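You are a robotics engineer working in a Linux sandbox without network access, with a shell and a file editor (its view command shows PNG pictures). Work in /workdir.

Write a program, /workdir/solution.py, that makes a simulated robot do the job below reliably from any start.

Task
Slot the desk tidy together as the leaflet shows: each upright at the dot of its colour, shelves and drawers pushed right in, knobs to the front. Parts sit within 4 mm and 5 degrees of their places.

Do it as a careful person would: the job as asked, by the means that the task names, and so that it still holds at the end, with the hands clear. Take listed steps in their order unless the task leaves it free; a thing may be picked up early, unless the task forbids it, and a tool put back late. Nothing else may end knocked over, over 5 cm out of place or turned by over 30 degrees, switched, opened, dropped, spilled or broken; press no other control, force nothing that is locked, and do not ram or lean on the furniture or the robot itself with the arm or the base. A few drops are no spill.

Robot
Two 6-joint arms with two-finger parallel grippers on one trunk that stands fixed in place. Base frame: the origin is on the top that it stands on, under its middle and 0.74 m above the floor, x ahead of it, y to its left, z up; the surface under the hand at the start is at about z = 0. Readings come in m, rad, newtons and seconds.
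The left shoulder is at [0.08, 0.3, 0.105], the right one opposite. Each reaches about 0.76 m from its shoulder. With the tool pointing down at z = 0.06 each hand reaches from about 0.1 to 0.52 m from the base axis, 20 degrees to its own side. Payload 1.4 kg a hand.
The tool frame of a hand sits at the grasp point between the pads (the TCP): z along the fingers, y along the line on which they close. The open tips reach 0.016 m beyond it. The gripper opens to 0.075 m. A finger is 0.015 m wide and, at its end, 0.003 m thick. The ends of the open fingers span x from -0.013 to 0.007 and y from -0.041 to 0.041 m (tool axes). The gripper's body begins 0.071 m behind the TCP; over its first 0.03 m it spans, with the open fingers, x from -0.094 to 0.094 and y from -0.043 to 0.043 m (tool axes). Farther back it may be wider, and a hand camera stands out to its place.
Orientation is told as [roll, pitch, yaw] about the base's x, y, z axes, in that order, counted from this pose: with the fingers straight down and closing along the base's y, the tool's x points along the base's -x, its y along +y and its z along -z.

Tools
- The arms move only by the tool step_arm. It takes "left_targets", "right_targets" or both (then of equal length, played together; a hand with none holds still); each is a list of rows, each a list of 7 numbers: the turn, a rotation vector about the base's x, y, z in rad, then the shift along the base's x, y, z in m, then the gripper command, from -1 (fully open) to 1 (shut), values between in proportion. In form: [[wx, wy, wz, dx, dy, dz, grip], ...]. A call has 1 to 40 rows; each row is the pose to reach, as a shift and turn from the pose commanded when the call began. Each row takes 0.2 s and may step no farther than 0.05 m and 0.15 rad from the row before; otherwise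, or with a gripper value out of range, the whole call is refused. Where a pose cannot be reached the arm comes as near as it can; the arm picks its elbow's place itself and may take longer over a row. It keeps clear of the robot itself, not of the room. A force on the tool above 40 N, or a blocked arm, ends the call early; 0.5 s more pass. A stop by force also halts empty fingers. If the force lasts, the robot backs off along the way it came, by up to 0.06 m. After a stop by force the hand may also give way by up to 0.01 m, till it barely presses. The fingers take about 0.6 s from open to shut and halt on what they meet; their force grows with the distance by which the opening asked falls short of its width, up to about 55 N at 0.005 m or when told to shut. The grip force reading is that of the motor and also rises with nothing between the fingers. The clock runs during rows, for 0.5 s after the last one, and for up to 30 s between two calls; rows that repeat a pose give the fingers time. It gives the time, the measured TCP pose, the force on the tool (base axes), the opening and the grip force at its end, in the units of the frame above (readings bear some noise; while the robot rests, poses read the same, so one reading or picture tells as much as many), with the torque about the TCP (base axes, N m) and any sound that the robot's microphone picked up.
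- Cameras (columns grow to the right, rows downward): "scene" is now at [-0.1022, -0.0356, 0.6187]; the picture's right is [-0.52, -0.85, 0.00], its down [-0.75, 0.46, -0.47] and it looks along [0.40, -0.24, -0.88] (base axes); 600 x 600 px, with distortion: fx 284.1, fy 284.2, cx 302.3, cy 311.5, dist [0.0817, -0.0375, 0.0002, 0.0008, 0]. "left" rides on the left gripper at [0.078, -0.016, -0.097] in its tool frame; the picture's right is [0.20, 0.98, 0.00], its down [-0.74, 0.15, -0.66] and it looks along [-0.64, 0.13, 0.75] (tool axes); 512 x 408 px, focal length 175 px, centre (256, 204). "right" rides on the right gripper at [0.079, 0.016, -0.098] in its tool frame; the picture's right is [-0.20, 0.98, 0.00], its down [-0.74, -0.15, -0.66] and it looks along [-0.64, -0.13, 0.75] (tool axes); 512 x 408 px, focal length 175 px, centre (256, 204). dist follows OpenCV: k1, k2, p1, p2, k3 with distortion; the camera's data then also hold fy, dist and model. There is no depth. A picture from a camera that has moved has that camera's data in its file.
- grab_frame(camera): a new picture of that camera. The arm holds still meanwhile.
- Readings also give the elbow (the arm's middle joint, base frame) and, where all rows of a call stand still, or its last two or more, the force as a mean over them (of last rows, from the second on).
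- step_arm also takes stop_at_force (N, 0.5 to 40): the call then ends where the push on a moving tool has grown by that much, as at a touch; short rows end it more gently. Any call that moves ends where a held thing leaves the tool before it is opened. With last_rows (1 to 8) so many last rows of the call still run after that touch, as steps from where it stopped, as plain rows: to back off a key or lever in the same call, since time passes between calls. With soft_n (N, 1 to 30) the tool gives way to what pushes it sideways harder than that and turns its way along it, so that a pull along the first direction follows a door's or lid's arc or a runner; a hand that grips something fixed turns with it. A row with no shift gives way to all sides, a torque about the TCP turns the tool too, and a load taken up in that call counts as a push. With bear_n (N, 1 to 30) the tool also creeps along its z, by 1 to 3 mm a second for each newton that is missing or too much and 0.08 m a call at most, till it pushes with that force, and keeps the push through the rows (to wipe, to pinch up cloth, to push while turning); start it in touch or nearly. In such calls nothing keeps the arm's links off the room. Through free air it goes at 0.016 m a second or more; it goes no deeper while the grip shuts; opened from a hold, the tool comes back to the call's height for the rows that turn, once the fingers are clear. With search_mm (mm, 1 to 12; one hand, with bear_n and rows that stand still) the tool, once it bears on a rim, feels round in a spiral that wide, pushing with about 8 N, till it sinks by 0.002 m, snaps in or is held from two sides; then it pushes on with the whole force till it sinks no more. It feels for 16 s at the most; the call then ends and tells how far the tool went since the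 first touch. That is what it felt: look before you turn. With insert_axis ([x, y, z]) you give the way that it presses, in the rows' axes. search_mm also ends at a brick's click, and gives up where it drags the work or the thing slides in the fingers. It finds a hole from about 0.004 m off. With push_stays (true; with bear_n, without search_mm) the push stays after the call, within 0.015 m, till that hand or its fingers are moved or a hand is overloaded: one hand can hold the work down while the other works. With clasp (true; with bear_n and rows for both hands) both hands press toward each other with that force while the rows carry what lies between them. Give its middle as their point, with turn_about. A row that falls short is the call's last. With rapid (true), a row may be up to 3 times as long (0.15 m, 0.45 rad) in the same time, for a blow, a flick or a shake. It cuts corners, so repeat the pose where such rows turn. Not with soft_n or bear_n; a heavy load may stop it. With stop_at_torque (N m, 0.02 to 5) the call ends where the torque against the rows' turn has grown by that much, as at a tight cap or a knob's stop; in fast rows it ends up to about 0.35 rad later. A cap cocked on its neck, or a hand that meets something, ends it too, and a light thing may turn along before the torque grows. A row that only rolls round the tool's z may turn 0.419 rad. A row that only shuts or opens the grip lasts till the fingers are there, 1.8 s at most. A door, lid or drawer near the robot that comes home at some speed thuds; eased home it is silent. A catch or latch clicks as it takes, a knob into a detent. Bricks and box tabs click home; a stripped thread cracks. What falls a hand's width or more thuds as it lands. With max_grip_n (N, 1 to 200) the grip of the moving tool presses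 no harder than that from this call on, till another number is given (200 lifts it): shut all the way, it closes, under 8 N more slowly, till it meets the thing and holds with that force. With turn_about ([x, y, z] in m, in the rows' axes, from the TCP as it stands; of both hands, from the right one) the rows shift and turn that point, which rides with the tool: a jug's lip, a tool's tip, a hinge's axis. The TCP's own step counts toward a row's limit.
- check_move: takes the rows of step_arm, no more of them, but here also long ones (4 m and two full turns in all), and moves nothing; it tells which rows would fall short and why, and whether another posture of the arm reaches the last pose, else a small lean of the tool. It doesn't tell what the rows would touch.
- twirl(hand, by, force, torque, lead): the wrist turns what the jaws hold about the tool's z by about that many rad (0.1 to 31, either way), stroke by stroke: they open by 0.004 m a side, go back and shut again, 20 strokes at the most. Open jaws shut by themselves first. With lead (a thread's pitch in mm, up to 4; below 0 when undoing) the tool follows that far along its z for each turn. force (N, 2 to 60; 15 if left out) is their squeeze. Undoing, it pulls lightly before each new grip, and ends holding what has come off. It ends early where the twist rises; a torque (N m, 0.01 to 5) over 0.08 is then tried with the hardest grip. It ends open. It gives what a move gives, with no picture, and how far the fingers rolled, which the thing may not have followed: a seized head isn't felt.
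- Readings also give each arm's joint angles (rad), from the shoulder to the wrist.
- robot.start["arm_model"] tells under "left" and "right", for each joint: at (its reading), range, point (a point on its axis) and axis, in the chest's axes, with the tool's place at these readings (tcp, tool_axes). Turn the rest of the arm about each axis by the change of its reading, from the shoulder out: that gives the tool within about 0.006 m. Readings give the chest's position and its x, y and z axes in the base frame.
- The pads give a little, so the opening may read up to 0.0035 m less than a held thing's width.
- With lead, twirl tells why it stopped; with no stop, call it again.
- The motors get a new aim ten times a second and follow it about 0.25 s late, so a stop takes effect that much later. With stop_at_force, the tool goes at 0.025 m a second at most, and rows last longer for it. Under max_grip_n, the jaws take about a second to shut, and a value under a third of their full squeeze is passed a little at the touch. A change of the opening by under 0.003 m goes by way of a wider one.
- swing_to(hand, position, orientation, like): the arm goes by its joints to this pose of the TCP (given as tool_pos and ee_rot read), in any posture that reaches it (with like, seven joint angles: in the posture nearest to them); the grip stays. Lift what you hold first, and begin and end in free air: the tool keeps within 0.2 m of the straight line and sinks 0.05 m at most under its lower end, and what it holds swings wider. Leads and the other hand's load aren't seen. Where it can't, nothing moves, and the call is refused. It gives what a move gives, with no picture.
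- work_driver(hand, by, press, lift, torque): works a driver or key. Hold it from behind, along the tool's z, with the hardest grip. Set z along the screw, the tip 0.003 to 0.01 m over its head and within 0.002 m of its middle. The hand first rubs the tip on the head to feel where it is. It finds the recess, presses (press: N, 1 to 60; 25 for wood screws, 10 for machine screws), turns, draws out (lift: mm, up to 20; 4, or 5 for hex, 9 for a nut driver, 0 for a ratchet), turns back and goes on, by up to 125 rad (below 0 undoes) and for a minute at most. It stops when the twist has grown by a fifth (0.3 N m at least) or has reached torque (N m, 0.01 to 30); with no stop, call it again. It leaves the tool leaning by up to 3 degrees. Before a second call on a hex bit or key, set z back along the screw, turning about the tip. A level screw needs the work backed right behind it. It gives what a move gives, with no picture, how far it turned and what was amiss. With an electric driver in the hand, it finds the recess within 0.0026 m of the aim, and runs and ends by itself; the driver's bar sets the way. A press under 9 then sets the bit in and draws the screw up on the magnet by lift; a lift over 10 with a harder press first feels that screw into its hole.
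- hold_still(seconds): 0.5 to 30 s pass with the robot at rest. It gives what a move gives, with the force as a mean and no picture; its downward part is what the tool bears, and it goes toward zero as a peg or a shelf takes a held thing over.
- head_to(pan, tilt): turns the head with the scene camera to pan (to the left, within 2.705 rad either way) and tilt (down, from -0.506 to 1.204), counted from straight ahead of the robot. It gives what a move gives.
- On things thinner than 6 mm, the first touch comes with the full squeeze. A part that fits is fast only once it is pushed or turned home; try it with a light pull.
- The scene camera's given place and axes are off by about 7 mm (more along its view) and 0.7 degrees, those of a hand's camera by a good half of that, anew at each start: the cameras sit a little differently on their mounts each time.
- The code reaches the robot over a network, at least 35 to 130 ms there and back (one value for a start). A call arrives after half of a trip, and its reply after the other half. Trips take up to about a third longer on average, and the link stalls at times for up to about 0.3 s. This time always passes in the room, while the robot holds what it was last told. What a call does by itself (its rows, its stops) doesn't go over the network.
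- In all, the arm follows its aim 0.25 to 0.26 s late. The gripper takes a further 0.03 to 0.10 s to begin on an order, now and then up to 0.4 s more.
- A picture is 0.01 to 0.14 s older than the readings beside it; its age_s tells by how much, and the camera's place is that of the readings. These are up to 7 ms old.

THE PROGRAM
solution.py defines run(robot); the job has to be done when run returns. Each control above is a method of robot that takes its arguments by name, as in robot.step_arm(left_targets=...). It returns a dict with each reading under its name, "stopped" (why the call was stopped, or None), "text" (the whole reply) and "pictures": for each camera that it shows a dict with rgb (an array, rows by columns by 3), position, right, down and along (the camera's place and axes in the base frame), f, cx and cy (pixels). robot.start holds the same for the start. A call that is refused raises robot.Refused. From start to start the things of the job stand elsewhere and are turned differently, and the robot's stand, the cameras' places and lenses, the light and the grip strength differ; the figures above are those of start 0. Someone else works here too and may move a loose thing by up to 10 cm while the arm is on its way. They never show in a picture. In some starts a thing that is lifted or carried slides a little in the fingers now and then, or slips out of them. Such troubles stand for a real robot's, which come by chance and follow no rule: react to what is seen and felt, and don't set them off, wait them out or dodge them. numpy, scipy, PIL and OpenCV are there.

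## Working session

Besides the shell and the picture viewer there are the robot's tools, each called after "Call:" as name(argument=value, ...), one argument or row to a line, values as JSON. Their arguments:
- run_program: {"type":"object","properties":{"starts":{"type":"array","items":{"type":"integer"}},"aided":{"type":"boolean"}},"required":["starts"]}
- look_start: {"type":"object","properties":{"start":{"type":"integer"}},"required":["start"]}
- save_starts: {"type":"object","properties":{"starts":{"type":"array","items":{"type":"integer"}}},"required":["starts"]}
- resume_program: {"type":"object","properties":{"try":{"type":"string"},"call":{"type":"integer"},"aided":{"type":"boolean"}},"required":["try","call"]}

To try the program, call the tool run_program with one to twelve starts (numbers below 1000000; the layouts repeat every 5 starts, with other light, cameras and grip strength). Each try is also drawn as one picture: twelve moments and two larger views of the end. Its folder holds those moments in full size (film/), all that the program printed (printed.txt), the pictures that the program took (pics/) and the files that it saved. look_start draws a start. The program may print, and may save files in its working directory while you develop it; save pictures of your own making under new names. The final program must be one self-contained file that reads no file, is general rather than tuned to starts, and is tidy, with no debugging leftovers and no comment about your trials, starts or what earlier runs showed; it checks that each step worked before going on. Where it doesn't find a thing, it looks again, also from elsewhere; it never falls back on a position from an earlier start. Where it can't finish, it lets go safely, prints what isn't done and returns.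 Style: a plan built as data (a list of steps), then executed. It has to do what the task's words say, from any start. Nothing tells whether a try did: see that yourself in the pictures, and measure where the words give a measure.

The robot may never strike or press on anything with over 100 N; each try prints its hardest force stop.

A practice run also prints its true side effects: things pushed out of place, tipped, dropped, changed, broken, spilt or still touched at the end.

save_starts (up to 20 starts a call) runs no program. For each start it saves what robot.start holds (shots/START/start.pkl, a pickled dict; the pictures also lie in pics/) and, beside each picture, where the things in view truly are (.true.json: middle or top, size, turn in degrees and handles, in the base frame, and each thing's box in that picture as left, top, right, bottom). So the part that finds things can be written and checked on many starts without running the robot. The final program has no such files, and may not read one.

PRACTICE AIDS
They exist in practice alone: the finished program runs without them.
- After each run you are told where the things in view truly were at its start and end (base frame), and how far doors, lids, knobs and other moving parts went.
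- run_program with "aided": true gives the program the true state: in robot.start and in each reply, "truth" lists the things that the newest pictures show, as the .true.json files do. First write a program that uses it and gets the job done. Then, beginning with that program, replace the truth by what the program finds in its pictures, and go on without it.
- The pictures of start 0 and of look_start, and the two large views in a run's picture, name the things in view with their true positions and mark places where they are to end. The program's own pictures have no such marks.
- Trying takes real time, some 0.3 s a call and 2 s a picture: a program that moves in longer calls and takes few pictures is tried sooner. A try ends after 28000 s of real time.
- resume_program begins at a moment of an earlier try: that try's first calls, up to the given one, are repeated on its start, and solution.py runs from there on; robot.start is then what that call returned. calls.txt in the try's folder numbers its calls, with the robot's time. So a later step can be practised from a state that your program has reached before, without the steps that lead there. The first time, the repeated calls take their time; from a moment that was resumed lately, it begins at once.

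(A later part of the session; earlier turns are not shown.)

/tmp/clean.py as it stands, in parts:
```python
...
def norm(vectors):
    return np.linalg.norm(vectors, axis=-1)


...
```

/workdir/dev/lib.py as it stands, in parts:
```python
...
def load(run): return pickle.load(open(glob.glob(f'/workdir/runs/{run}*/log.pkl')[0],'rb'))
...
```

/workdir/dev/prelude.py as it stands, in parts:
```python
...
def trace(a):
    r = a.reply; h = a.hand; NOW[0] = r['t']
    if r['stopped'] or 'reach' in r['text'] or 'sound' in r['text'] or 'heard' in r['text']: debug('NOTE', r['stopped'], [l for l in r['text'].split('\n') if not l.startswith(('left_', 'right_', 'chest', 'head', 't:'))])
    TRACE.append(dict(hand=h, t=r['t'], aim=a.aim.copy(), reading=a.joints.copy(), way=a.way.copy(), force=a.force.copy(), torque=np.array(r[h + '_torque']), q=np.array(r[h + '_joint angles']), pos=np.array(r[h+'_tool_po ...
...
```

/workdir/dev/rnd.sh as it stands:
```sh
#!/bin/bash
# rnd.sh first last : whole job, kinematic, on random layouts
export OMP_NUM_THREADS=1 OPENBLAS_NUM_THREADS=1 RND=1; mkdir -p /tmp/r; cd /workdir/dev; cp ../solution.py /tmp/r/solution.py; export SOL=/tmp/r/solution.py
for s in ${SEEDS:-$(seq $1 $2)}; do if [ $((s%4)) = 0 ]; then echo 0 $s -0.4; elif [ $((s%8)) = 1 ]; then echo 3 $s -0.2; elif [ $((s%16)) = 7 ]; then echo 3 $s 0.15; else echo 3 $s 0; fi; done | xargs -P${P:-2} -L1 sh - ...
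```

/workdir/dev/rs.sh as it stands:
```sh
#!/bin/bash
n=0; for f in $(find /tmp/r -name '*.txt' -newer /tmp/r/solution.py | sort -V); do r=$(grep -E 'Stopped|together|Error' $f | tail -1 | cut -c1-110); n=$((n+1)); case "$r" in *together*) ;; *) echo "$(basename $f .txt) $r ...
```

```bash
cd /workdir && cat /tmp/stubs.out; cat dev/sl.py; python3 dev/sl.py 18 | cut -c1-200 | head -80
```

```text
--- 0: poses tried 2
  32.4 base pose [ 310.   -371.22    0.     -0.     -0.   -172.5 ] 0.011 [0.23 0.23 0.23 0.25 0.16 0.22 0.23 0.25 0.21 0.16 0.25 0.09 0.09]
The desk tidy is together.
cpu 27.485707998275757 sim 1081.400000000001 looks 144 calls 395
--- 6: poses tried 1
  41.0 base pose [325.   104.84   0.     0.     0.   -67.5 ] 0.022 [0.21 0.15 0.23 0.23 0.23 0.18 0.14 0.13 0.16 0.12 0.11 0.25 0.25]
The desk tidy is together.
cpu 27.01294994354248 sim 1251.8000000000013 looks 154 calls 443
--- 2: poses tried 1
  42.0 base pose [325.   102.84   0.     0.     0.   -67.5 ] 0.01 [0.2  0.15 0.15 0.23 0.23 0.2  0.18 0.2  0.21 0.21 0.12 0.16 0.22]
 134.0 route failed 0.025 [[0.01 0.01]] [71, 362] [ 1.64 -0.37  2.3   1.28  2.65  1.64] [1.44 0.3  1.83 0.06 2.47 0.63]
The desk tidy is together.
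cpu 27.05841088294983 sim 1284.8000000000027 looks 159 calls 454
--- 3: poses tried 1
  41.8 base pose [325.   156.89   0.     0.     0.   -37.5 ] 0.012 [0.18 0.2  0.11 0.23 0.23 0.22 0.2  0.12 0.23 0.15 0.13 0.16 0.25]
The desk tidy is together.
cpu 23.37218737602234 sim 1231.6000000000024 looks 159 calls 451
--- 4: poses tried 1
  43.4 base pose [370.   -30.87   0.     0.     0.   -82.5 ] 0.018 [0.13 0.23 0.14 0.24 0.22 0.23 0.25 0.25 0.23 0.18 0.12 0.25 0.25]
The desk tidy is together.
cpu 25.247496843338013 sim 1232.000000000001 looks 154 calls 428
import glob,re,sys
for f in sorted(glob.glob('/workdir/runs/0*/debug.txt')):
    if int(f.split('/')[-2][:3])<int(sys.argv[1]): continue
    out=[];cur=None;n=0
    groups={}
    for l in open(f):
        m=re.match(r'\s*([\d.]+) gripped (.*) \[',l)
        if m: cur=(float(m[1]),m[2]); groups[cur]={}; continue
        m=re.match(r'\s*([\d.]+)\s+held (.*) ([\d.]+) (\d+) \[(.*)\]',l)
        if m and cur: groups[cur].setdefault(float(m[1]),[]).append((float(m[3]),[float(x) for x in m[5].split()]))
        m=re.match(r'\s*([\d.]+) NOTE.*left the tool',l)
        if m: groups[cur]['out']=float(m[1])
    for (t,name),g in groups.items():
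        if 'out' in g: out.append(f'{name}:OUT@{g["out"]-t:.0f}s'); continue
        for tt,fits in g.items():
            q,v=max([(q-0.045*i,v) for i,(q,v) in enumerate(fits)])
            if q>0.45 and (abs(v[2])>3.5 or abs(v[4])>3.5): out.append(f'{name}:{v[2]:.0f}mm,{v[4]:.0f}d@{tt-t:.0f}s'); break
    print(f.split('/')[-2][:11],len(groups),' '.join(out))
018_start11 17 back board:-6mm,0d@8s red upright:-2mm,6d@38s green upright:-5mm,3d@31s shelf 1:-6mm,5d@3s purple drawer:0mm,4d@170s
018_start12 18 green upright:-6mm,3d@8s lemon panel:-7mm,4d@3s mint drawer:0mm,4d@23s
018_start13 18 
018_start14 17 
018_start20 3 
019_start16 0 
019_start17 18 lemon panel:-4mm,3d@10s
019_start18 18 lemon panel:-4mm,2d@11s
019_start19 17 
019_start22 18 
019_start23 7 panda rail:0mm,5d@38s
019_start24 17 
019_start25 0 
019_start50 3 back board:-12mm,-0d@9s
020_start27 17 
020_start28 19 red upright:-17mm,4d@3s blue upright:-6mm,3d@18s shelf 1:OUT@3s
020_start29 17 pink drawer:-1mm,4d@13s
020_start32 18 
020_start33 18 
020_start34 18 
020_start55 16 red upright:-6mm,9d@20s yellow upright:-3mm,5d@17s mint drawer:-1mm,4d@19s purple drawer:OUT@7s
020_start60 0 
020_start65 0 
021_start37 18 
021_start38 18 
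021_start39 18 
021_start42 18 back board:-5mm,1d@8s lemon panel:-4mm,5d@11s
021_start43 21 base:OUT@6s shelf 1:OUT@8s shelf 1:12mm,12d@7s pink drawer:-0mm,4d@45s
021_start44 17 
021_start70 16 
```

```bash
cd /workdir && (P=1 nohup dev/rnd.sh 0 103 > /dev/null 2>&1 &) ; sleep 2; echo started
```

```text
started
```

Call:
run_program(
  starts=[51,56,61,66,71,80,85,47,48,49],
)

```text
start 51: the program ran to its end; ended at 1724 s after 784 calls; force stops 0; side effects: none; picture: runs/022_start51/film.png
truly, at the start (base frame, m): desk tidy base middle [0.297, 0.102, 0.01], turned -74.0 degrees; red-dot upright middle [0.307, -0.114, 0.077], turned -65.0 degrees; yellow-dot upright middle [0.34, -0.183, 0.077], turned -65.0 degrees; green-dot upright middle [0.292, -0.08, 0.077], turned -65.0 degrees; blue-dot upright middle [0.323, -0.149, 0.077], turned -65.0 degrees; back board middle [0.423, 0.403, 0.065], turned -89.0 degrees; panda rail middle [0.387, 0.402, 0.039], turned -89.0 degrees; lemon panel middle [0.351, 0.402, 0.042], turned -89.0 degrees; small shelf board middle [0.163, 0.462, 0.017], turned -69.0 degrees; small shelf board middle [0.194, 0.38, 0.017], turned -69.0 degrees; small shelf board middle [0.225, 0.297, 0.017], turned -69.0 degrees; pink mini drawer middle [0.205, -0.274, 0.018], turned -92.0 degrees; green mini drawer middle [0.276, -0.393, 0.018], turned -54.0 degrees; purple mini drawer middle [0.416, -0.303, 0.018], turned -103.0 degrees; long board holder middle [0.387, 0.402, 0.01], turned -89.0 degrees; short board holder middle [0.318, -0.13, 0.01], turned -65.0 degrees
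truly, at the end (base frame, m): desk tidy base middle [0.3, 0.093, 0.01], turned -67.0 degrees; red-dot upright middle [0.26, 0.181, 0.077], turned -67.0 degrees; yellow-dot upright middle [0.283, 0.125, 0.077], turned -67.0 degrees; green-dot upright middle [0.312, 0.058, 0.077], turned -67.0 degrees; blue-dot upright middle [0.335, 0.003, 0.077], turned -67.0 degrees; back board middle [0.342, 0.111, 0.065], turned -67.0 degrees; panda rail middle [0.323, 0.103, 0.154], turned -67.0 degrees; lemon panel middle [0.263, 0.078, 0.057], turned -67.0 degrees; small shelf board middle [0.272, 0.153, 0.061], turned -67.0 degrees; small shelf board middle [0.323, 0.03, 0.106], turned -67.0 degrees; small shelf board middle [0.324, 0.03, 0.061], turned -67.0 degrees; pink mini drawer middle [0.265, 0.151, 0.038], turned -67.0 degrees; green mini drawer middle [0.319, 0.029, 0.038], turned -68.0 degrees; purple mini drawer middle [0.319, 0.028, 0.082], turned -68.0 degrees
The desk tidy is together.

start 56: the program ran to its end; ended at 1783 s after 776 calls; force stops 0; side effects: none; picture: runs/022_start56/film.png
truly, at the start (base frame, m): desk tidy base middle [0.297, 0.102, 0.01], turned -74.0 degrees; red-dot upright middle [0.307, -0.114, 0.077], turned -65.0 degrees; yellow-dot upright middle [0.34, -0.183, 0.077], turned -65.0 degrees; green-dot upright middle [0.292, -0.08, 0.077], turned -65.0 degrees; blue-dot upright middle [0.323, -0.149, 0.077], turned -65.0 degrees; back board middle [0.42, 0.401, 0.065], turned -90.0 degrees; panda rail middle [0.384, 0.402, 0.039], turned -90.0 degrees; lemon panel middle [0.348, 0.402, 0.042], turned -90.0 degrees; small shelf board middle [0.163, 0.462, 0.017], turned -69.0 degrees; small shelf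 board middle [0.194, 0.38, 0.017], turned -69.0 degrees; small shelf board middle [0.225, 0.297, 0.017], turned -69.0 degrees; pink mini drawer middle [0.205, -0.274, 0.018], turned -92.0 degrees; green mini drawer middle [0.276, -0.393, 0.018], turned -54.0 degrees; purple mini drawer middle [0.416, -0.303, 0.018], turned -103.0 degrees; long board holder middle [0.384, 0.402, 0.01], turned -90.0 degrees; short board holder middle [0.318, -0.13, 0.01], turned -65.0 degrees
truly, at the end (base frame, m): desk tidy base middle [0.329, 0.121, 0.01], turned -58.0 degrees; red-dot upright middle [0.275, 0.201, 0.077], turned -58.0 degrees; yellow-dot upright middle [0.307, 0.15, 0.077], turned -58.0 degrees; green-dot upright middle [0.346, 0.088, 0.077], turned -58.0 degrees; blue-dot upright middle [0.378, 0.038, 0.077], turned -57.0 degrees; back board middle [0.368, 0.145, 0.065], turned -58.0 degrees; panda rail middle [0.351, 0.134, 0.154], turned -58.0 degrees; lemon panel middle [0.295, 0.1, 0.057], turned -58.0 degrees; small shelf board middle [0.292, 0.175, 0.061], turned -58.0 degrees; small shelf board middle [0.362, 0.063, 0.106], turned -58.0 degrees; small shelf board middle [0.363, 0.063, 0.061], turned -58.0 degrees; pink mini drawer middle [0.286, 0.171, 0.038], turned -58.0 degrees; green mini drawer middle [0.358, 0.06, 0.038], turned -58.0 degrees; purple mini drawer middle [0.357, 0.06, 0.082], turned -58.0 degrees
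The desk tidy is together.

start 61: the simulator could not run this start; take another

start 66: the simulator could not run this start; take another

start 71: the program ran to its end; ended at 1760 s after 795 calls; force stops 0; side effects: none; picture: runs/022_start71/film.png
truly, at the start (base frame, m): desk tidy base middle [0.297, 0.102, 0.01], turned -74.0 degrees; red-dot upright middle [0.307, -0.114, 0.077], turned -65.0 degrees; yellow-dot upright middle [0.34, -0.183, 0.077], turned -65.0 degrees; green-dot upright middle [0.292, -0.08, 0.077], turned -65.0 degrees; blue-dot upright middle [0.323, -0.149, 0.077], turned -65.0 degrees; back board middle [0.417, 0.401, 0.065], turned -91.0 degrees; panda rail middle [0.382, 0.401, 0.039], turned -91.0 degrees; lemon panel middle [0.346, 0.402, 0.042], turned -91.0 degrees; small shelf board middle [0.163, 0.462, 0.017], turned -69.0 degrees; small shelf board middle [0.194, 0.38, 0.017], turned -69.0 degrees; small shelf board middle [0.225, 0.297, 0.017], turned -69.0 degrees; pink mini drawer middle [0.205, -0.274, 0.018], turned -92.0 degrees; green mini drawer middle [0.276, -0.393, 0.018], turned -54.0 degrees; purple mini drawer middle [0.416, -0.303, 0.018], turned -103.0 degrees; long board holder middle [0.381, 0.401, 0.01], turned -91.0 degrees; short board holder middle [0.318, -0.13, 0.01], turned -65.0 degrees
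truly, at the end (base frame, m): desk tidy base middle [0.3, 0.092, 0.01], turned -67.0 degrees; red-dot upright middle [0.259, 0.18, 0.077], turned -67.0 degrees; yellow-dot upright middle [0.283, 0.125, 0.077], turned -67.0 degrees; green-dot upright middle [0.312, 0.058, 0.077], turned -67.0 degrees; blue-dot upright middle [0.335, 0.003, 0.077], turned -66.0 degrees; back board middle [0.342, 0.111, 0.065], turned -67.0 degrees; panda rail middle [0.323, 0.103, 0.154], turned -67.0 degrees; lemon panel middle [0.263, 0.077, 0.057], turned -67.0 degrees; small shelf board middle [0.271, 0.153, 0.061], turned -67.0 degrees; small shelf board middle [0.323, 0.031, 0.106], turned -67.0 degrees; small shelf board middle [0.324, 0.031, 0.061], turned -67.0 degrees; pink mini drawer middle [0.266, 0.151, 0.038], turned -67.0 degrees; green mini drawer middle [0.319, 0.029, 0.038], turned -67.0 degrees; purple mini drawer middle [0.318, 0.029, 0.082], turned -67.0 degrees
The desk tidy is together.

start 80: the simulator could not run this start; take another

start 85: the program ran to its end; ended at 1962 s after 891 calls; force stops 0; side effects: none; picture: runs/022_start85/film.png
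truly, at the start (base frame, m): desk tidy base middle [0.257, -0.309, 0.01], turned -95.0 degrees; red-dot upright middle [0.324, -0.507, 0.077], turned -90.0 degrees; yellow-dot upright middle [0.324, -0.583, 0.077], turned -90.0 degrees; green-dot upright middle [0.324, -0.468, 0.077], turned -90.0 degrees; blue-dot upright middle [0.324, -0.545, 0.077], turned -90.0 degrees; back board middle [0.456, -0.064, 0.065], turned -93.0 degrees; panda rail middle [0.42, -0.063, 0.039], turned -93.0 degrees; lemon panel middle [0.384, -0.061, 0.042], turned -93.0 degrees; small shelf board middle [0.134, 0.071, 0.017], turned -65.0 degrees; small shelf board middle [0.171, -0.009, 0.017], turned -65.0 degrees; small shelf board middle [0.209, -0.088, 0.017], turned -65.0 degrees; pink mini drawer middle [0.18, -0.607, 0.018], turned -117.0 degrees; green mini drawer middle [0.194, -0.76, 0.018], turned -120.0 degrees; purple mini drawer middle [0.452, -0.693, 0.018], turned -85.0 degrees; short board holder middle [0.327, -0.526, 0.01], turned -90.0 degrees; long board holder middle [0.42, -0.063, 0.01], turned -93.0 degrees
truly, at the end (base frame, m): desk tidy base middle [0.334, -0.389, 0.01], turned -178.0 degrees; red-dot upright middle [0.431, -0.383, 0.077], turned -178.0 degrees; yellow-dot upright middle [0.371, -0.385, 0.077], turned -178.0 degrees; green-dot upright middle [0.298, -0.387, 0.077], turned -178.0 degrees; blue-dot upright middle [0.238, -0.388, 0.077], turned -178.0 degrees; back board middle [0.336, -0.435, 0.065], turned -178.0 degrees; panda rail middle [0.335, -0.414, 0.154], turned -178.0 degrees; lemon panel middle [0.334, -0.349, 0.057], turned -179.0 degrees; small shelf board middle [0.268, -0.389, 0.106], turned -178.0 degrees; small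 shelf board middle [0.268, -0.389, 0.061], turned -178.0 degrees; small shelf board middle [0.401, -0.384, 0.061], turned -178.0 degrees; pink mini drawer middle [0.4, -0.377, 0.038], turned -178.0 degrees; green mini drawer middle [0.267, -0.383, 0.038], turned -178.0 degrees; purple mini drawer middle [0.268, -0.382, 0.082], turned -179.0 degrees
The desk tidy is together.

start 47: the program ran to its end; ended at 1996 s after 866 calls; force stops 0; side effects: none; picture: runs/022_start47/film.png
truly, at the start (base frame, m): desk tidy base middle [0.248, 0.089, 0.01], turned -84.0 degrees; red-dot upright middle [0.199, -0.124, 0.077], turned -88.0 degrees; yellow-dot upright middle [0.202, -0.2, 0.077], turned -88.0 degrees; green-dot upright middle [0.197, -0.086, 0.077], turned -88.0 degrees; blue-dot upright middle [0.2, -0.162, 0.077], turned -88.0 degrees; back board middle [0.452, 0.361, 0.065], turned -94.0 degrees; panda rail middle [0.416, 0.364, 0.039], turned -94.0 degrees; lemon panel middle [0.38, 0.366, 0.042], turned -94.0 degrees; small shelf board middle [0.232, 0.453, 0.017], turned -85.0 degrees; small shelf board middle [0.24, 0.366, 0.017], turned -85.0 degrees; small shelf board middle [0.248, 0.278, 0.017], turned -85.0 degrees; pink mini drawer middle [0.224, -0.276, 0.018], turned -92.0 degrees; green mini drawer middle [0.199, -0.367, 0.018], turned -89.0 degrees; purple mini drawer middle [0.362, -0.252, 0.018], turned -83.0 degrees; long board holder middle [0.416, 0.364, 0.01], turned -94.0 degrees; shelf rest middle [0.24, 0.366, 0.007], turned -85.0 degrees
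truly, at the end (base frame, m): desk tidy base middle [0.341, 0.089, 0.01], turned -74.0 degrees; red-dot upright middle [0.311, 0.181, 0.077], turned -74.0 degrees; yellow-dot upright middle [0.328, 0.124, 0.077], turned -74.0 degrees; green-dot upright middle [0.349, 0.054, 0.077], turned -74.0 degrees; blue-dot upright middle [0.366, -0.004, 0.077], turned -73.0 degrees; back board middle [0.385, 0.103, 0.065], turned -74.0 degrees; panda rail middle [0.365, 0.097, 0.154], turned -74.0 degrees; lemon panel middle [0.303, 0.078, 0.057], turned -74.0 degrees; small shelf board middle [0.32, 0.153, 0.061], turned -74.0 degrees; small shelf board middle [0.357, 0.025, 0.106], turned -74.0 degrees; small shelf board middle [0.358, 0.025, 0.061], turned -74.0 degrees; pink mini drawer middle [0.315, 0.151, 0.038], turned -74.0 degrees; green mini drawer middle [0.35, 0.024, 0.038], turned -74.0 degrees; purple mini drawer middle [0.352, 0.023, 0.082], turned -73.0 degrees
The desk tidy is together.

start 48: the program ran to its end; ended at 1755 s after 799 calls; force stops 0; side effects: none; picture: runs/022_start48/film.png
truly, at the start (base frame, m): desk tidy base middle [0.247, 0.114, 0.01], turned -91.0 degrees; red-dot upright middle [0.227, -0.102, 0.077], turned -73.0 degrees; yellow-dot upright middle [0.249, -0.175, 0.077], turned -73.0 degrees; green-dot upright middle [0.216, -0.065, 0.077], turned -73.0 degrees; blue-dot upright middle [0.238, -0.138, 0.077], turned -73.0 degrees; back board middle [0.457, 0.387, 0.065], turned -90.0 degrees; panda rail middle [0.421, 0.387, 0.039], turned -90.0 degrees; lemon panel middle [0.385, 0.387, 0.042], turned -90.0 degrees; small shelf board middle [0.203, 0.491, 0.017], turned -77.0 degrees;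 small shelf board middle [0.223, 0.405, 0.017], turned -77.0 degrees; small shelf board middle [0.244, 0.32, 0.017], turned -77.0 degrees; pink mini drawer middle [0.22, -0.269, 0.018], turned -87.0 degrees; green mini drawer middle [0.197, -0.368, 0.018], turned -118.0 degrees; purple mini drawer middle [0.405, -0.18, 0.018], turned -102.0 degrees; long board holder middle [0.421, 0.387, 0.01], turned -90.0 degrees; shelf rest middle [0.223, 0.405, 0.007], turned -77.0 degrees
truly, at the end (base frame, m): desk tidy base middle [0.325, 0.16, 0.01], turned -37.0 degrees; red-dot upright middle [0.246, 0.215, 0.077], turned -37.0 degrees; yellow-dot upright middle [0.294, 0.18, 0.077], turned -37.0 degrees; green-dot upright middle [0.352, 0.136, 0.077], turned -37.0 degrees; blue-dot upright middle [0.401, 0.1, 0.077], turned -36.0 degrees; back board middle [0.352, 0.197, 0.065], turned -37.0 degrees; panda rail middle [0.34, 0.18, 0.154], turned -37.0 degrees; lemon panel middle [0.302, 0.128, 0.057], turned -37.0 degrees; small shelf board middle [0.27, 0.198, 0.061], turned -37.0 degrees; small shelf board middle [0.377, 0.119, 0.061], turned -37.0 degrees; small shelf board middle [0.377, 0.119, 0.106], turned -37.0 degrees; pink mini drawer middle [0.266, 0.192, 0.038], turned -37.0 degrees; green mini drawer middle [0.374, 0.115, 0.038], turned -37.0 degrees; purple mini drawer middle [0.374, 0.113, 0.082], turned -37.0 degrees
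The desk tidy is together.

start 49: the program ran to its end; ended at 1842 s after 843 calls; force stops 0; side effects: none; picture: runs/022_start49/film.png
truly, at the start (base frame, m): desk tidy base middle [0.259, 0.105, 0.01], turned -112.0 degrees; red-dot upright middle [0.136, -0.113, 0.077], turned -68.0 degrees; yellow-dot upright middle [0.164, -0.184, 0.077], turned -68.0 degrees; green-dot upright middle [0.122, -0.078, 0.077], turned -68.0 degrees; blue-dot upright middle [0.15, -0.148, 0.077], turned -68.0 degrees; back board middle [0.42, 0.413, 0.065], turned -75.0 degrees; panda rail middle [0.386, 0.404, 0.039], turned -75.0 degrees; lemon panel middle [0.351, 0.395, 0.042], turned -75.0 degrees; small shelf board middle [0.209, 0.471, 0.017], turned -101.0 degrees; small shelf board middle [0.192, 0.385, 0.017], turned -101.0 degrees; small shelf board middle [0.175, 0.298, 0.017], turned -101.0 degrees; pink mini drawer middle [0.237, -0.275, 0.018], turned -94.0 degrees; green mini drawer middle [0.254, -0.379, 0.018], turned -55.0 degrees; purple mini drawer middle [0.48, -0.176, 0.018], turned -73.0 degrees; long board holder middle [0.386, 0.404, 0.01], turned -75.0 degrees; desk tidy leaflet middle [0.61, 0.181, 0.133], turned -86.0 degrees
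truly, at the end (base frame, m): desk tidy base middle [0.376, -0.031, 0.01], turned -82.0 degrees; red-dot upright middle [0.361, 0.065, 0.077], turned -82.0 degrees; yellow-dot upright middle [0.369, 0.005, 0.077], turned -83.0 degrees; green-dot upright middle [0.378, -0.067, 0.077], turned -83.0 degrees; blue-dot upright middle [0.386, -0.127, 0.077], turned -82.0 degrees; back board middle [0.422, -0.025, 0.065], turned -82.0 degrees; panda rail middle [0.401, -0.027, 0.154], turned -82.0 degrees; lemon panel middle [0.337, -0.036, 0.057], turned -83.0 degrees; small shelf board middle [0.365, 0.035, 0.061], turned -82.0 degrees; small shelf board middle [0.382, -0.097, 0.061], turned -82.0 degrees; small shelf board middle [0.382, -0.097, 0.106], turned -82.0 degrees; pink mini drawer middle [0.36, 0.035, 0.038], turned -82.0 degrees; green mini drawer middle [0.377, -0.097, 0.038], turned -83.0 degrees; purple mini drawer middle [0.375, -0.098, 0.082], turned -83.0 degrees
The desk tidy is together.
```

```bash
cd /workdir && dev/rs.sh; python3 dev/sl.py 22; grep -h -E "TROUBLE|tuck trouble" runs/022_*/debug.txt; for f in runs/022_*/debug.txt; do echo $f $(grep -c "== tuck" $f) $(grep -c " pushed " $f); done
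```

```text
31 Stopped: there is no place for the base at which the hands reach all parts. Not done: set the base down within
46 Stopped: there is no place for the base at which the hands reach all parts. Not done: set the base down within
59 Stopped: there is no place for the base at which the hands reach all parts. Not done: set the base down within
76 
of 77
022_start47 18 
022_start48 18 lemon panel:-4mm,1d@13s
022_start49 17 
022_start51 17 
022_start56 17 
022_start71 17 
022_start85 16 red upright:-5mm,3d@15s yellow upright:-3mm,4d@15s pink drawer:-0mm,6d@17s purple drawer:-24mm,2d@6s
runs/022_start47/debug.txt 15 9
runs/022_start48/debug.txt 14 7
runs/022_start49/debug.txt 16 9
runs/022_start51/debug.txt 13 7
runs/022_start56/debug.txt 13 7
runs/022_start71/debug.txt 13 8
runs/022_start85/debug.txt 15 11
```

```bash
cd /workdir && cat > dev/chk.py <<'EOF'
"""paste the 'truly, at the end' lines on stdin: offsets of parts from their homes (mm, deg)"""
import sys,re,numpy as np
H={'red-dot upright':[(-96.5,-3,77)],'yellow-dot upright':[(-36.5,-3,77)],'green-dot upright':[(36.5,-3,77)],'blue-dot upright':[(96.5,-3,77)],'back board':[(0,45.3,65)],'panda rail':[(0,25,153.5)],'lemon panel':[(0,-39.3,57)],
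'small shelf board':[(-66.5,-3,60.5),(66.5,-3,60.5),(66.5,-3,105)],'pink mini drawer':[(-66.5,-9,37.5)],'green mini drawer':[(66.5,-9,37.5)],'purple mini drawer':[(66.5,-9,81.5)]}
for line in sys.stdin:
    T=[(m[1].strip(),np.array([float(x) for x in m[2].split(',')])*1000,float(m[3])) for m in re.finditer(r'[:;] ([a-z -]+) middle \[(.*?)\], turned (-?[\d.]+)',line)]
    if not T: continue
    b=[t for t in T if t[0]=='desk tidy base'][0]; U={t[0]:t[1] for t in T}; d=U['blue-dot upright']-U['red-dot upright']; a=np.arctan2(d[1],d[0]); R=np.array([[np.cos(a),np.sin(a),0],[-np.sin(a),np.cos(a),0],[0,0,1]])
    out=[]
    for n,p,w in T:
        if n in H:
            q=R@(p-b[1]*(1,1,0)); e=min((q-h for h in H[n]),key=np.linalg.norm); out.append((round(np.linalg.norm(e),1),n,e.round(1).tolist(),w-b[2]))
    print(len(out),sorted(out)[::-1][:3])
EOF
python3 dev/chk.py <<'EOF'
: desk tidy base middle [0.3, 0.093, 0.01], turned -67.0 degrees; red-dot upright middle [0.26, 0.181, 0.077], turned -67.0 degrees; blue-dot upright middle [0.335, 0.003, 0.077], turned -67.0 degrees; small shelf board middle [0.272, 0.153, 0.061], turned -67.0 degrees; small shelf board middle [0.323, 0.03, 0.106], turned -67.0 degrees; small shelf board middle [0.324, 0.03, 0.061], turned -67.0 degrees; pink mini drawer middle [0.265, 0.151, 0.038], turned -67.0 degrees; green mini drawer middle [0.319, 0.029, 0.038], turned -68.0 degrees; purple mini drawer middle [0.319, 0.028, 0.082], turned -68.0 degrees
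: desk tidy base middle [0.341, 0.089, 0.01], turned -74.0 degrees; red-dot upright middle [0.311, 0.181, 0.077], turned -74.0 degrees; blue-dot upright middle [0.366, -0.004, 0.077], turned -73.0 degrees; small shelf board middle [0.32, 0.153, 0.061], turned -74.0 degrees; small shelf board middle [0.357, 0.025, 0.106], turned -74.0 degrees; small shelf board middle [0.358, 0.025, 0.061], turned -74.0 degrees; pink mini drawer middle [0.315, 0.151, 0.038], turned -74.0 degrees; green mini drawer middle [0.35, 0.024, 0.038], turned -74.0 degrees; purple mini drawer middle [0.352, 0.023, 0.082], turned -73.0 degrees
: desk tidy base middle [0.334, -0.389, 0.01], turned -178.0 degrees; red-dot upright middle [0.431, -0.383, 0.077], turned -178.0 degrees; blue-dot upright middle [0.238, -0.388, 0.077], turned -178.0 degrees; small shelf board middle [0.268, -0.389, 0.106], turned -178.0 degrees; small shelf board middle [0.268, -0.389, 0.061], turned -178.0 degrees; small shelf board middle [0.401, -0.384, 0.061], turned -178.0 degrees; pink mini drawer middle [0.4, -0.377, 0.038], turned -178.0 degrees; green mini drawer middle [0.267, -0.383, 0.038], turned -178.0 degrees; purple mini drawer middle [0.268, -0.382, 0.082], turned -179.0 degrees
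EOF
```

```text
8 [(np.float64(1.7), 'green mini drawer', [-0.1, 1.7, 0.5], -1.0), (np.float64(1.6), 'purple mini drawer', [0.8, 1.3, 0.5], -1.0), (np.float64(1.2), 'small shelf board', [0.9, 0.7, 0.5], 0.0)]
8 [(np.float64(1.9), 'green mini drawer', [-1.6, -0.9, 0.5], 0.0), (np.float64(1.8), 'pink mini drawer', [-0.3, 1.7, 0.5], 0.0), (np.float64(1.5), 'small shelf board', [-0.8, 1.1, 0.5], 0.0)]
8 [(np.float64(1.7), 'small shelf board', [-0.5, 1.3, 1.0], 0.0), (np.float64(1.5), 'small shelf board', [-0.5, 1.3, 0.5], 0.0), (np.float64(1.4), 'pink mini drawer', [0.2, -1.3, 0.5], 0.0)]
```

```bash
cd /workdir && grep -n -A32 "gripped purple" runs/022_start85/debug.txt | cut -c1-190 | head -70; echo; grep -B12 -A6 "left the tool" runs/020_start55/debug.txt runs/021_start43/debug.txt runs/020_start28/debug.txt -h | cut -c1-220
```

```text
1788:1689.8 gripped purple drawer [-2.09 -0.93 -2.26 -0.04 -0.07 -0.09] 0.0483
1789-1692.7   settle [ 0.2  -3.91  1.89 -4.56 -0.31  4.84] [ 1.  1. -1.  1. -1. -1.] 1.83
1790-1692.7   held purple drawer 0.72 165 [ 1.31  0.13 -0.4   0.06  1.06  0.79]
1791-1692.7   held purple drawer 0.75 166 [ 2.07 -0.03 -0.56  0.07  1.12  0.83]
1792-1692.7 travel right 0.025 2 0.22 [-1.04  0.61  1.41  0.76  1.07 -0.88]
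1793-1696.1   held purple drawer 0.28 166 [ 0.55  0.26 -0.67 -0.02 -0.13  0.04]
1794-1696.1   held purple drawer 0.41 168 [ 1.57  0.09 -8.98  0.06  3.53 -0.03]
1795-1696.1   held purple drawer 0.77 181 [  1.86  -0.2  -23.7   -0.5    1.88  -0.34]
1796-1697.6   settle [ 2.35 -4.66  3.9  -4.61 -4.44 -2.75] [-1.  1. -1.  1. -1. -1.] 2.27
1797-1698.6   settle [-1.28 -4.4   6.24 -9.28  1.98  0.36] [ 1. -1.  1. -1. -1. -1.] 1.31
1798-1704.7 find right purple drawer 0.72 204 [ 3.13  1.66  1.74  0.24 -0.22  0.41]
1799-1704.7   learn purple drawer 0 1.0
1800-1704.7   offsets [-0.03 -0.11 -0.38  0.98 -1.1  -2.71] place [ 391.02 -689.01  -89.63] seen [ 0.77  0.54  1.44  0.18 -0.17  0.01]
1801-1704.7 hold push in the purple drawer purple drawer right 2 46 0.22
1802-1706.3 travel right 0.025 2 0.39 [-0.92  0.93  0.59  1.44  1.38 -0.86]
1803-1710.9 find right purple drawer 0.84 240 [-1.82  0.13 -0.42 -0.08 -0.18  0.05]
1804-1710.9   learn purple drawer 0 1.9
1805-1710.9   offsets [-0.03 -0.14 -0.21  0.89 -1.17 -2.75] place [ 391.41 -687.51  -89.55] seen [-0.48  0.11 -0.34 -0.05 -0.1   0.02]
1806-1712.7 find right purple drawer 0.8 241 [ 0.27  1.04  1.28  0.13 -0.31 -0.  ]
1807-1712.7   learn purple drawer 0 1.0
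1808-1712.7   offsets [-0.04 -0.09 -0.19  0.91 -1.2  -2.76] place [ 391.73 -687.28  -89.56] seen [ 0.25  0.71  1.03  0.1  -0.22  0.01]
1809-1713.9   settle [ 0.78  1.34 -0.11  0.63 -1.05  1.49] [-1. -1.  1. -1. -1. -1.] 0.88
1810:1717.5 gripped purple drawer [ 0.95  1.6   1.65 -0.24  0.41 -0.05] 0.048
1811-1720.3   settle [-0.96 -0.64 11.45 -4.41  1.16 -1.26] [-1.  1. -1.  1. -1.  1.] 3.13
1812-1720.3   held purple drawer 0.69 214 [-0.07 -0.12 -0.06 -0.    0.11  0.13]
1813-1720.3   held purple drawer 0.69 214 [-0.08 -0.12 -0.09 -0.01  0.1   0.14]
1814-1720.3 travel right 0.025 4 1.08 [ 0.39 -0.2   2.14  1.29  1.95  1.89]
1815-1733.5 find right base 0.58 630 [ 4.41  1.45 -0.94  0.16 -0.84 -0.63]
1816-1733.5    candidate 0.28 0.11 901 [ 457.   -330.      0.      0.      0.    145.75] [ 457.58 -330.05   -0.7     0.09   -0.01  145.66]
1817-1733.5    candidate 0.28 0.1 1237 [ 452.   -345.      0.      0.      0.    157.75] [ 453.58 -347.66   -1.78   -0.11    0.18  157.44]
1818-1733.5    candidate 0.28 0.13 435 [ 452.   -375.      0.      0.      0.    121.75] [ 446.52 -376.19    1.73   -0.05   -0.3   124.08]
1819-1733.5    candidate 0.28 0.14 644 [ 457.   -345.      0.      0.      0.    133.75] [ 455.01 -343.88    0.86    0.25   -0.07  138.93]
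1820-1733.5 locate base 0.14 [ 455.01 -343.88    0.86    0.25   -0.07  138.93]
1821-1733.5   learn base 0 3.6
1822-1733.5   offsets [ 0.11 -0.18 -0.23  0.88 -1.17 -2.73] place [ 333.52 -393.14 -178.32] seen [ 3.69  1.28 -0.99  0.13 -0.66 -0.44]
1823-1733.5   held purple drawer 0.69 215 [-0.24 -0.15  0.11  0.    0.24 -0.01]
1824-1733.5   held purple drawer 0.7 214 [-0.36 -0.14  0.19  0.01  0.3   0.  ]
1825-1733.5 == tuck purple drawer 0 [1 1 1]
1826-1737.9   settle [-2.6   1.05 -3.59  9.62  0.41 -6.98] [-1. -1.  1. -1. -1. -1.] 2.11
1827-1737.9 find right base 0.57 709 [ 2.62  0.59 -1.2   0.04 -0.58 -0.35]
1828-1737.9    candidate 0.3 0.12 471 [ 439.   -372.      0.      0.      0.    121.68] [ 441.97 -371.46   -0.04    0.02    0.01  122.78]
1829-1737.9    candidate 0.3 0.1 1031 [ 418.   -337.      0.     -0.     -0.    -94.32] [ 421.76 -340.9     1.52   -0.28    0.51  -96.52]
1830-1737.9    candidate 0.28 0.12 517 [ 414.   -372.      0.      0.      0.    109.68] [ 418.46 -372.31   -0.04    0.29    0.36  111.13]
1831-1737.9    candidate 0.27 0.08 472 [ 418.   -332.      0.      0.      0.    121.68] [ 417.73 -331.41   -0.34    0.12    0.25  121.66]
1832-1737.9 locate base 0.12 [ 441.97 -371.46   -0.04    0.02    0.01  122.78]
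1833-1737.9   learn base 0 1.4
1834-1737.9   offsets [ 0.18 -0.22 -0.26  0.84 -1.14 -2.71] place [ 333.46 -393.2  -178.37] seen [ 2.23  0.52 -1.12  0.03 -0.46 -0.25]
1835-1737.9   held purple drawer 0.68 216 [-0.18 -0.18  0.12  0.04  0.22  0.05]
1836-1737.9   held purple drawer 0.68 215 [-0.25 -0.17  0.18  0.04  0.26  0.05]
1837-1741.9   settle [ 3.03  8.   -1.62  3.85  1.46  2.05] [-1. -1.  1. -1. -1. -1.] 1.17
1838-1742.9   settle [-0.38  0.05 -1.64 -9.59 -0.25  2.03] [ 1.  1. -1.  1.  1.  1.] 2.91
1839-1744.0   settle [ 1.11 -6.27 -0.41 10.26  0.07  0.62] [ 1.  1. -1. -1.  1.  1.] 2.72
1840-1745.0   settle [ 2.52  6.64  0.3  -2.8  -0.05  2.13] [ 1. -1. -1.  1.  1.  1.] 1.4
1841-1745.0 find right base 0.55 732 [ 2.06  1.64 -1.24  0.12 -0.49 -0.22]
1842-1745.0    candidate 0.32 0.13 1220 [ 450.   -361.      0.      0.      0.    157.63] [ 452.83 -365.      1.83    0.65   -0.8   157.64]

1655.1   offsets [-0.53  0.29  0.4   0.15 -0.76 -3.26] place [ 453.4  -694.77  -85.29] seen [-2.44  3.09 -1.43  0.07 -0.05  0.29]
1656.8 find right purple drawer 0.61 214 [-2.46  3.97 -0.63 -0.05 -0.09  0.47]
1656.8   learn purple drawer 0 2.2
1656.8   offsets [-0.57  0.29  0.4   0.14 -0.77 -3.24] place [ 454.12 -694.21  -85.22] seen [-1.87  2.92 -0.56 -0.04 -0.09  0.35]
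1657.8   settle [  0.54  -9.75  34.76 -21.12  -0.38   1.8 ] [ 1.  1. -1.  1.  1. -1.] 5.03
1658.8   settle [ -0.51   3.03 -24.3   10.88  -1.41  -3.1 ] [ 1. -1.  1. -1.  1.  1.] 6.06
1659.7   settle [-0.42  0.23 -0.01  0.37 -0.51 -0.72] [ 1.  1. -1.  1. -1. -1.] 0.2
1663.4 gripped purple drawer [ 1.17  0.27  0.65 -0.28  0.32  0.24] 0.0481
1666.1   settle [ -0.81  -5.91  14.22 -10.39   0.21   0.32] [ 1. -1. -1.  1. -1. -1.] 1.04
1666.1   held purple drawer 0.65 171 [ 0.03 -0.01 -2.13 -0.03  1.38  0.11]
1666.1   held purple drawer 0.65 173 [ 0.02 -0.01 -2.06 -0.    1.56  0.18]
1666.1 travel right 0.025 6 1.2 [1.14 0.06 2.06 0.28 1.75 0.23]
1670.6 NOTE stopped in row 12 (right hand): the held thing left the tool; the commanded pose is now the measured one ["right joints allow a turn about the tool's z of: [2.793, -1.222]", 'stopped in row 12 (right hand): t
1670.6 TROUBLE the right arm was stopped on its way
1674.0 travel right 0.025 2 0.79 [-0.4  -1.    1.9   0.67  1.57  0.  ]
1681.6 find head base 0.64 1150 [-0.46 -0.44  0.31  0.07  0.01  0.02]
1681.6   learn base 0 0.6
1681.6   offsets [ 2.01 -1.5  -0.81 -0.11  0.32 -0.07] place [306.99 222.34 -44.8 ] seen [0. 0. 0. 0. 0. 0.]
1681.6 find head shelf rest 0.84 286 [-0.05  0.04 -0.12 -0.    0.01  0.02]
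--
  57.7 find left base 0.93 701 [-2.18 -1.07  0.18 -0.13  0.37  0.31]
  57.7   learn base 0 3.9
  57.7   offsets [ 0.2   0.06  0.29 -0.37  0.87 -0.6 ] place [249.23 114.77 -91.42] seen [-0.88 -0.35  0.01 -0.06  0.13  0.12]
  59.7 find left base 0.93 678 [ 0.42 -0.94  0.22 -0.1  -0.15  0.07]
  59.7   learn base 0 1.4
  59.7   offsets [ 0.27  0.06  0.11 -0.17  0.97 -0.51] place [248.95 114.76 -91.35] seen [ 0.27 -0.43  0.1  -0.06 -0.07  0.02]
  61.0   settle [ 0.53 -2.11  1.68 -1.8   1.24 -2.18] [-1.  1.  1. -1. -1. -1.] 0.45
  64.1 gripped base [ 0.98 -1.21 -0.45 -0.14  0.08  0.04] 0.0632
  67.2   settle [-2.87 -3.1   2.64 -0.07 -0.8  -4.86] [ 1. -1. -1.  1. -1.  1.] 1.07
  67.2   held base 0.85 721 [ 0.11  0.12 -0.36  0.37 -0.04 -0.23]
  67.2   held base 0.85 721 [ 0.11  0.12 -0.36  0.37 -0.04 -0.23]
  67.2 travel left 0.025 2 0.11 [0.46 0.22 1.88 1.03 1.55 0.87]
  70.0 NOTE stopped in row 8 (left hand): the held thing left the tool; the commanded pose is now the measured one ["left joints allow a turn about the tool's z of: [2.967, -1.222]", 'stopped in row 8 (left hand): the he
  70.0 TROUBLE the left arm was stopped on its way
  73.8 travel left 0.025 2 0.66 [-0.4  -1.    1.9   0.67  1.57  0.  ]
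  80.5 find head base 0.92 307 [-0.55  4.61  0.05  0.02 -0.    1.42]
  80.5   learn base 0 1.7
  80.5   offsets [-0.1  -6.07 -8.18  0.11 -0.26  0.  ] place [252.82 114.91 -89.91] seen [0. 0. 0. 0. 0. 0.]
  80.5 find head shelf rest 0.82 260 [-0.35 -0.24 -0.06 -0.01  0.02 -0.02]
--
 825.2   learn shelf rest 60 80.4
 825.2   offsets [ 0.15  0.15 -0.11  0.17  0.35 -0.33] place [224.64 402.35 -76.77] seen [-5.58 -1.7  -0.89 -0.54  1.43 -0.  ]
 827.1 find left shelf rest 0.86 560 [-5.38 -2.26 -1.9  -0.59  1.6   0.08]
 827.1   learn shelf rest 60 88.9
 827.1   offsets [ 0.15  0.15 -0.11  0.17  0.35 -0.33] place [224.06 401.88 -76.66] seen [-5.71 -1.58 -1.9  -0.58  1.6  -0.03]
 827.1   refit shelf 1 0.91 104 [-0.1  -0.12 -0.02 -0.09  0.14  0.02]
 828.4   settle [ 1.24  3.73 -3.94  6.45  1.3   0.07] [ 1. -1.  1. -1.  1.  1.] 0.77
 831.5 gripped shelf 1 [-1.26  0.22  1.41  0.24 -0.03  0.3 ] 0.0556
 834.4   settle [-2.54 -6.39  3.95  1.96 -0.94 -0.31] [-1. -1. -1.  1.  1. -1.] 1.29
 834.4   held shelf 1 0.78 88 [ 0.13  0.05  0.78 -0.06 -0.03 -0.26]
 834.4   held shelf 1 0.78 88 [-0.07  0.02  0.92 -0.08  0.04 -0.24]
 834.4 travel left 0.025 5 1.35 [ 1.33 -0.27  2.33  1.18  2.11  1.78]
 839.4 NOTE stopped in row 14 (left hand): the held thing left the tool; the commanded pose is now the measured one ["left joints allow a turn about the tool's z of: [1.571, -2.793]", 'stopped in row 14 (left hand): the 
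 839.4 TROUBLE the left arm was stopped on its way
 843.1 travel left 0.025 2 0.1 [-0.59 -0.48  2.2   1.16  1.56  0.01]
 845.5 find left shelf rest 0.7 580 [-5.1  -0.16  0.13 -0.37  0.98 -0.32]
 845.5   learn shelf rest 0 11.3
 845.5   offsets [-0.05  0.1  -0.1   0.22 -0.02 -0.21] place [224.37 402.72 -76.75] seen [-2.79 -0.47 -0.01 -0.25  0.61 -0.  ]
 845.5   refit shelf 1 0.07 113 [-1.57  0.01  0.14 -0.19  0.26 -0.2 ]
--
 701.8 zones [array([-1.05, -0.55]), array([-0.17,  0.35]), array([0.75, 1.03])]
 701.8 hold push in the left shelf shelf 1 left 1 42 0.22
 704.2 travel left 0.025 2 0.47 [-1.05 -0.27  2.26  0.97  1.37 -0.8 ]
 709.4 find left shelf rest 0.93 553 [-2.41 -5.68 -0.41 -0.59  1.34 -0.07]
 709.4   learn shelf rest 60 102.6
 709.4   offsets [-0.4   0.22 -0.69  0.69  0.46 -0.57] place [222.95 401.87 -76.55] seen [-5.27 -1.93 -0.41 -0.59  1.34  0.02]
 711.3 find left shelf rest 0.92 482 [-5.76 -2.56 -1.06 -0.78  1.5  -0.  ]
 711.3   learn shelf rest 60 135.7
 711.3   offsets [-0.4   0.22 -0.69  0.69  0.46 -0.57] place [222.54 402.1  -76.57] seen [-5.45 -2.22 -1.06 -0.78  1.5   0.02]
 711.3   refit shelf 1 0.96 113 [-0.14  0.14 -0.04  0.06  0.08  0.04]
 712.6   settle [ 2.35 -2.39  0.78  2.16 -0.21  3.57] [ 1. -1.  1. -1.  1. -1.] 0.99
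 715.6 gripped shelf 1 [-1.13  0.24  0.47  0.16 -0.05  0.09] 0.0557
 718.4 NOTE stopped in row 3 (left hand): the held thing left the tool; the commanded pose is now the measured one ["left joints allow a turn about the tool's z of: [1.222, -3.142]", 'stopped in row 3 (left hand): the he
 718.4 TROUBLE the left arm was stopped on its way
 722.1 travel left 0.025 3 0.29 [-0.6  -0.48  2.2   1.16  1.56  0.01]
 727.1 find left shelf rest 0.73 579 [-4.16 -0.24  0.04 -0.36  0.99 -0.15]
 727.1   learn shelf rest 0 11.3
 727.1   offsets [-0.59  0.23 -0.7   0.71  0.06 -0.46] place [222.61 402.23 -76.57] seen [-2.41 -0.65  0.07 -0.23  0.6   0.04]
 727.1   refit shelf 1 0.12 113 [-0.25 -3.01 -0.13  0.07 -0.04 -0.01]
```

```bash
cd /workdir && python3 - <<'EOF'
import pickle,numpy as np
np.set_printoptions(precision=3,suppress=True)
for run,t0,t1 in (('020_start55',1663,1671),('021_start43',831,840),('021_start43',64,71)):
    for e in pickle.load(open(f'runs/{run}/trace.pkl','rb')):
        if t0<=e['t']<=t1: print(run,e['t'],e['pos'])
EOF
grep -A14 "gripped back board" runs/019_start50/debug.txt | cut -c1-170 | head -40; dev/rs.sh
```

```text
020_start55 1663.4 [ 0.419 -0.697  0.025]
020_start55 1665.0 [ 0.419 -0.696  0.038]
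020_start55 1666.1 [ 0.42  -0.697  0.048]
020_start55 1670.6 [ 0.454 -0.595  0.236]
021_start43 831.5 [0.155 0.482 0.025]
021_start43 833.2 [0.156 0.481 0.037]
021_start43 834.4 [0.156 0.483 0.048]
021_start43 839.4 [0.245 0.452 0.139]
021_start43 64.1 [0.244 0.115 0.025]
021_start43 65.8 [0.244 0.117 0.033]
021_start43 67.2 [0.244 0.114 0.049]
021_start43 70.0 [0.3   0.132 0.056]
 212.4 gripped back board [ 0.19  0.58 -1.95  0.12  0.08 -0.15] 0.0054
 215.2   settle [-0.71 -3.45  7.04 -2.62 -1.33 -7.28] [ 1.  1. -1.  1. -1.  1.] 0.75
 215.2   held back board 0.85 141 [ 0.07  0.    0.18 -0.    0.19 -0.06]
 215.2   held back board 0.86 140 [ 0.12  0.03  0.17 -0.02  0.22 -0.06]
 215.2 travel left 0.025 2 0.56 [-0.14 -0.07  1.92  0.93  0.77 -0.99]
 221.1 find left base 0.95 194 [-1.25  2.22 -2.1   0.07  0.23  0.22]
 221.1   learn base 0 7.5
 221.1   offsets [0.72 0.05 0.48 0.51 1.23 2.9 ] place [329.72 216.4  -57.97] seen [-0.85  1.14 -1.11  0.    0.13  0.12]
 221.1   held back board 0.35 139 [ 0.11 -0.66  0.09 -1.15  0.29  0.23]
 221.1   held back board 0.52 137 [  4.7    0.05 -11.66  -0.55  -0.1   -0.22]
 221.1   held back board 0.46 160 [  4.88  -0.05 -18.23   0.07  -1.69  -0.32]
 221.1 == tuck back board 0 [1 1 1]
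 222.3   settle [ 0.28 -0.82 -2.64  2.86  3.46 -1.99] [-1. -1. -1.  1. -1. -1.] 0.98
 222.3 find left base 0.95 193 [-0.84  1.57 -0.83  0.01  0.13  0.01]
 222.3   learn base 0 2.9
31 Stopped: there is no place for the base at which the hands reach all parts. Not done: set the base down within
46 Stopped: there is no place for the base at which the hands reach all parts. Not done: set the base down within
59 Stopped: there is no place for the base at which the hands reach all parts. Not done: set the base down within
76 Stopped: there is no place for the base at which the hands reach all parts. Not done: set the base down within
77 
of 78
```

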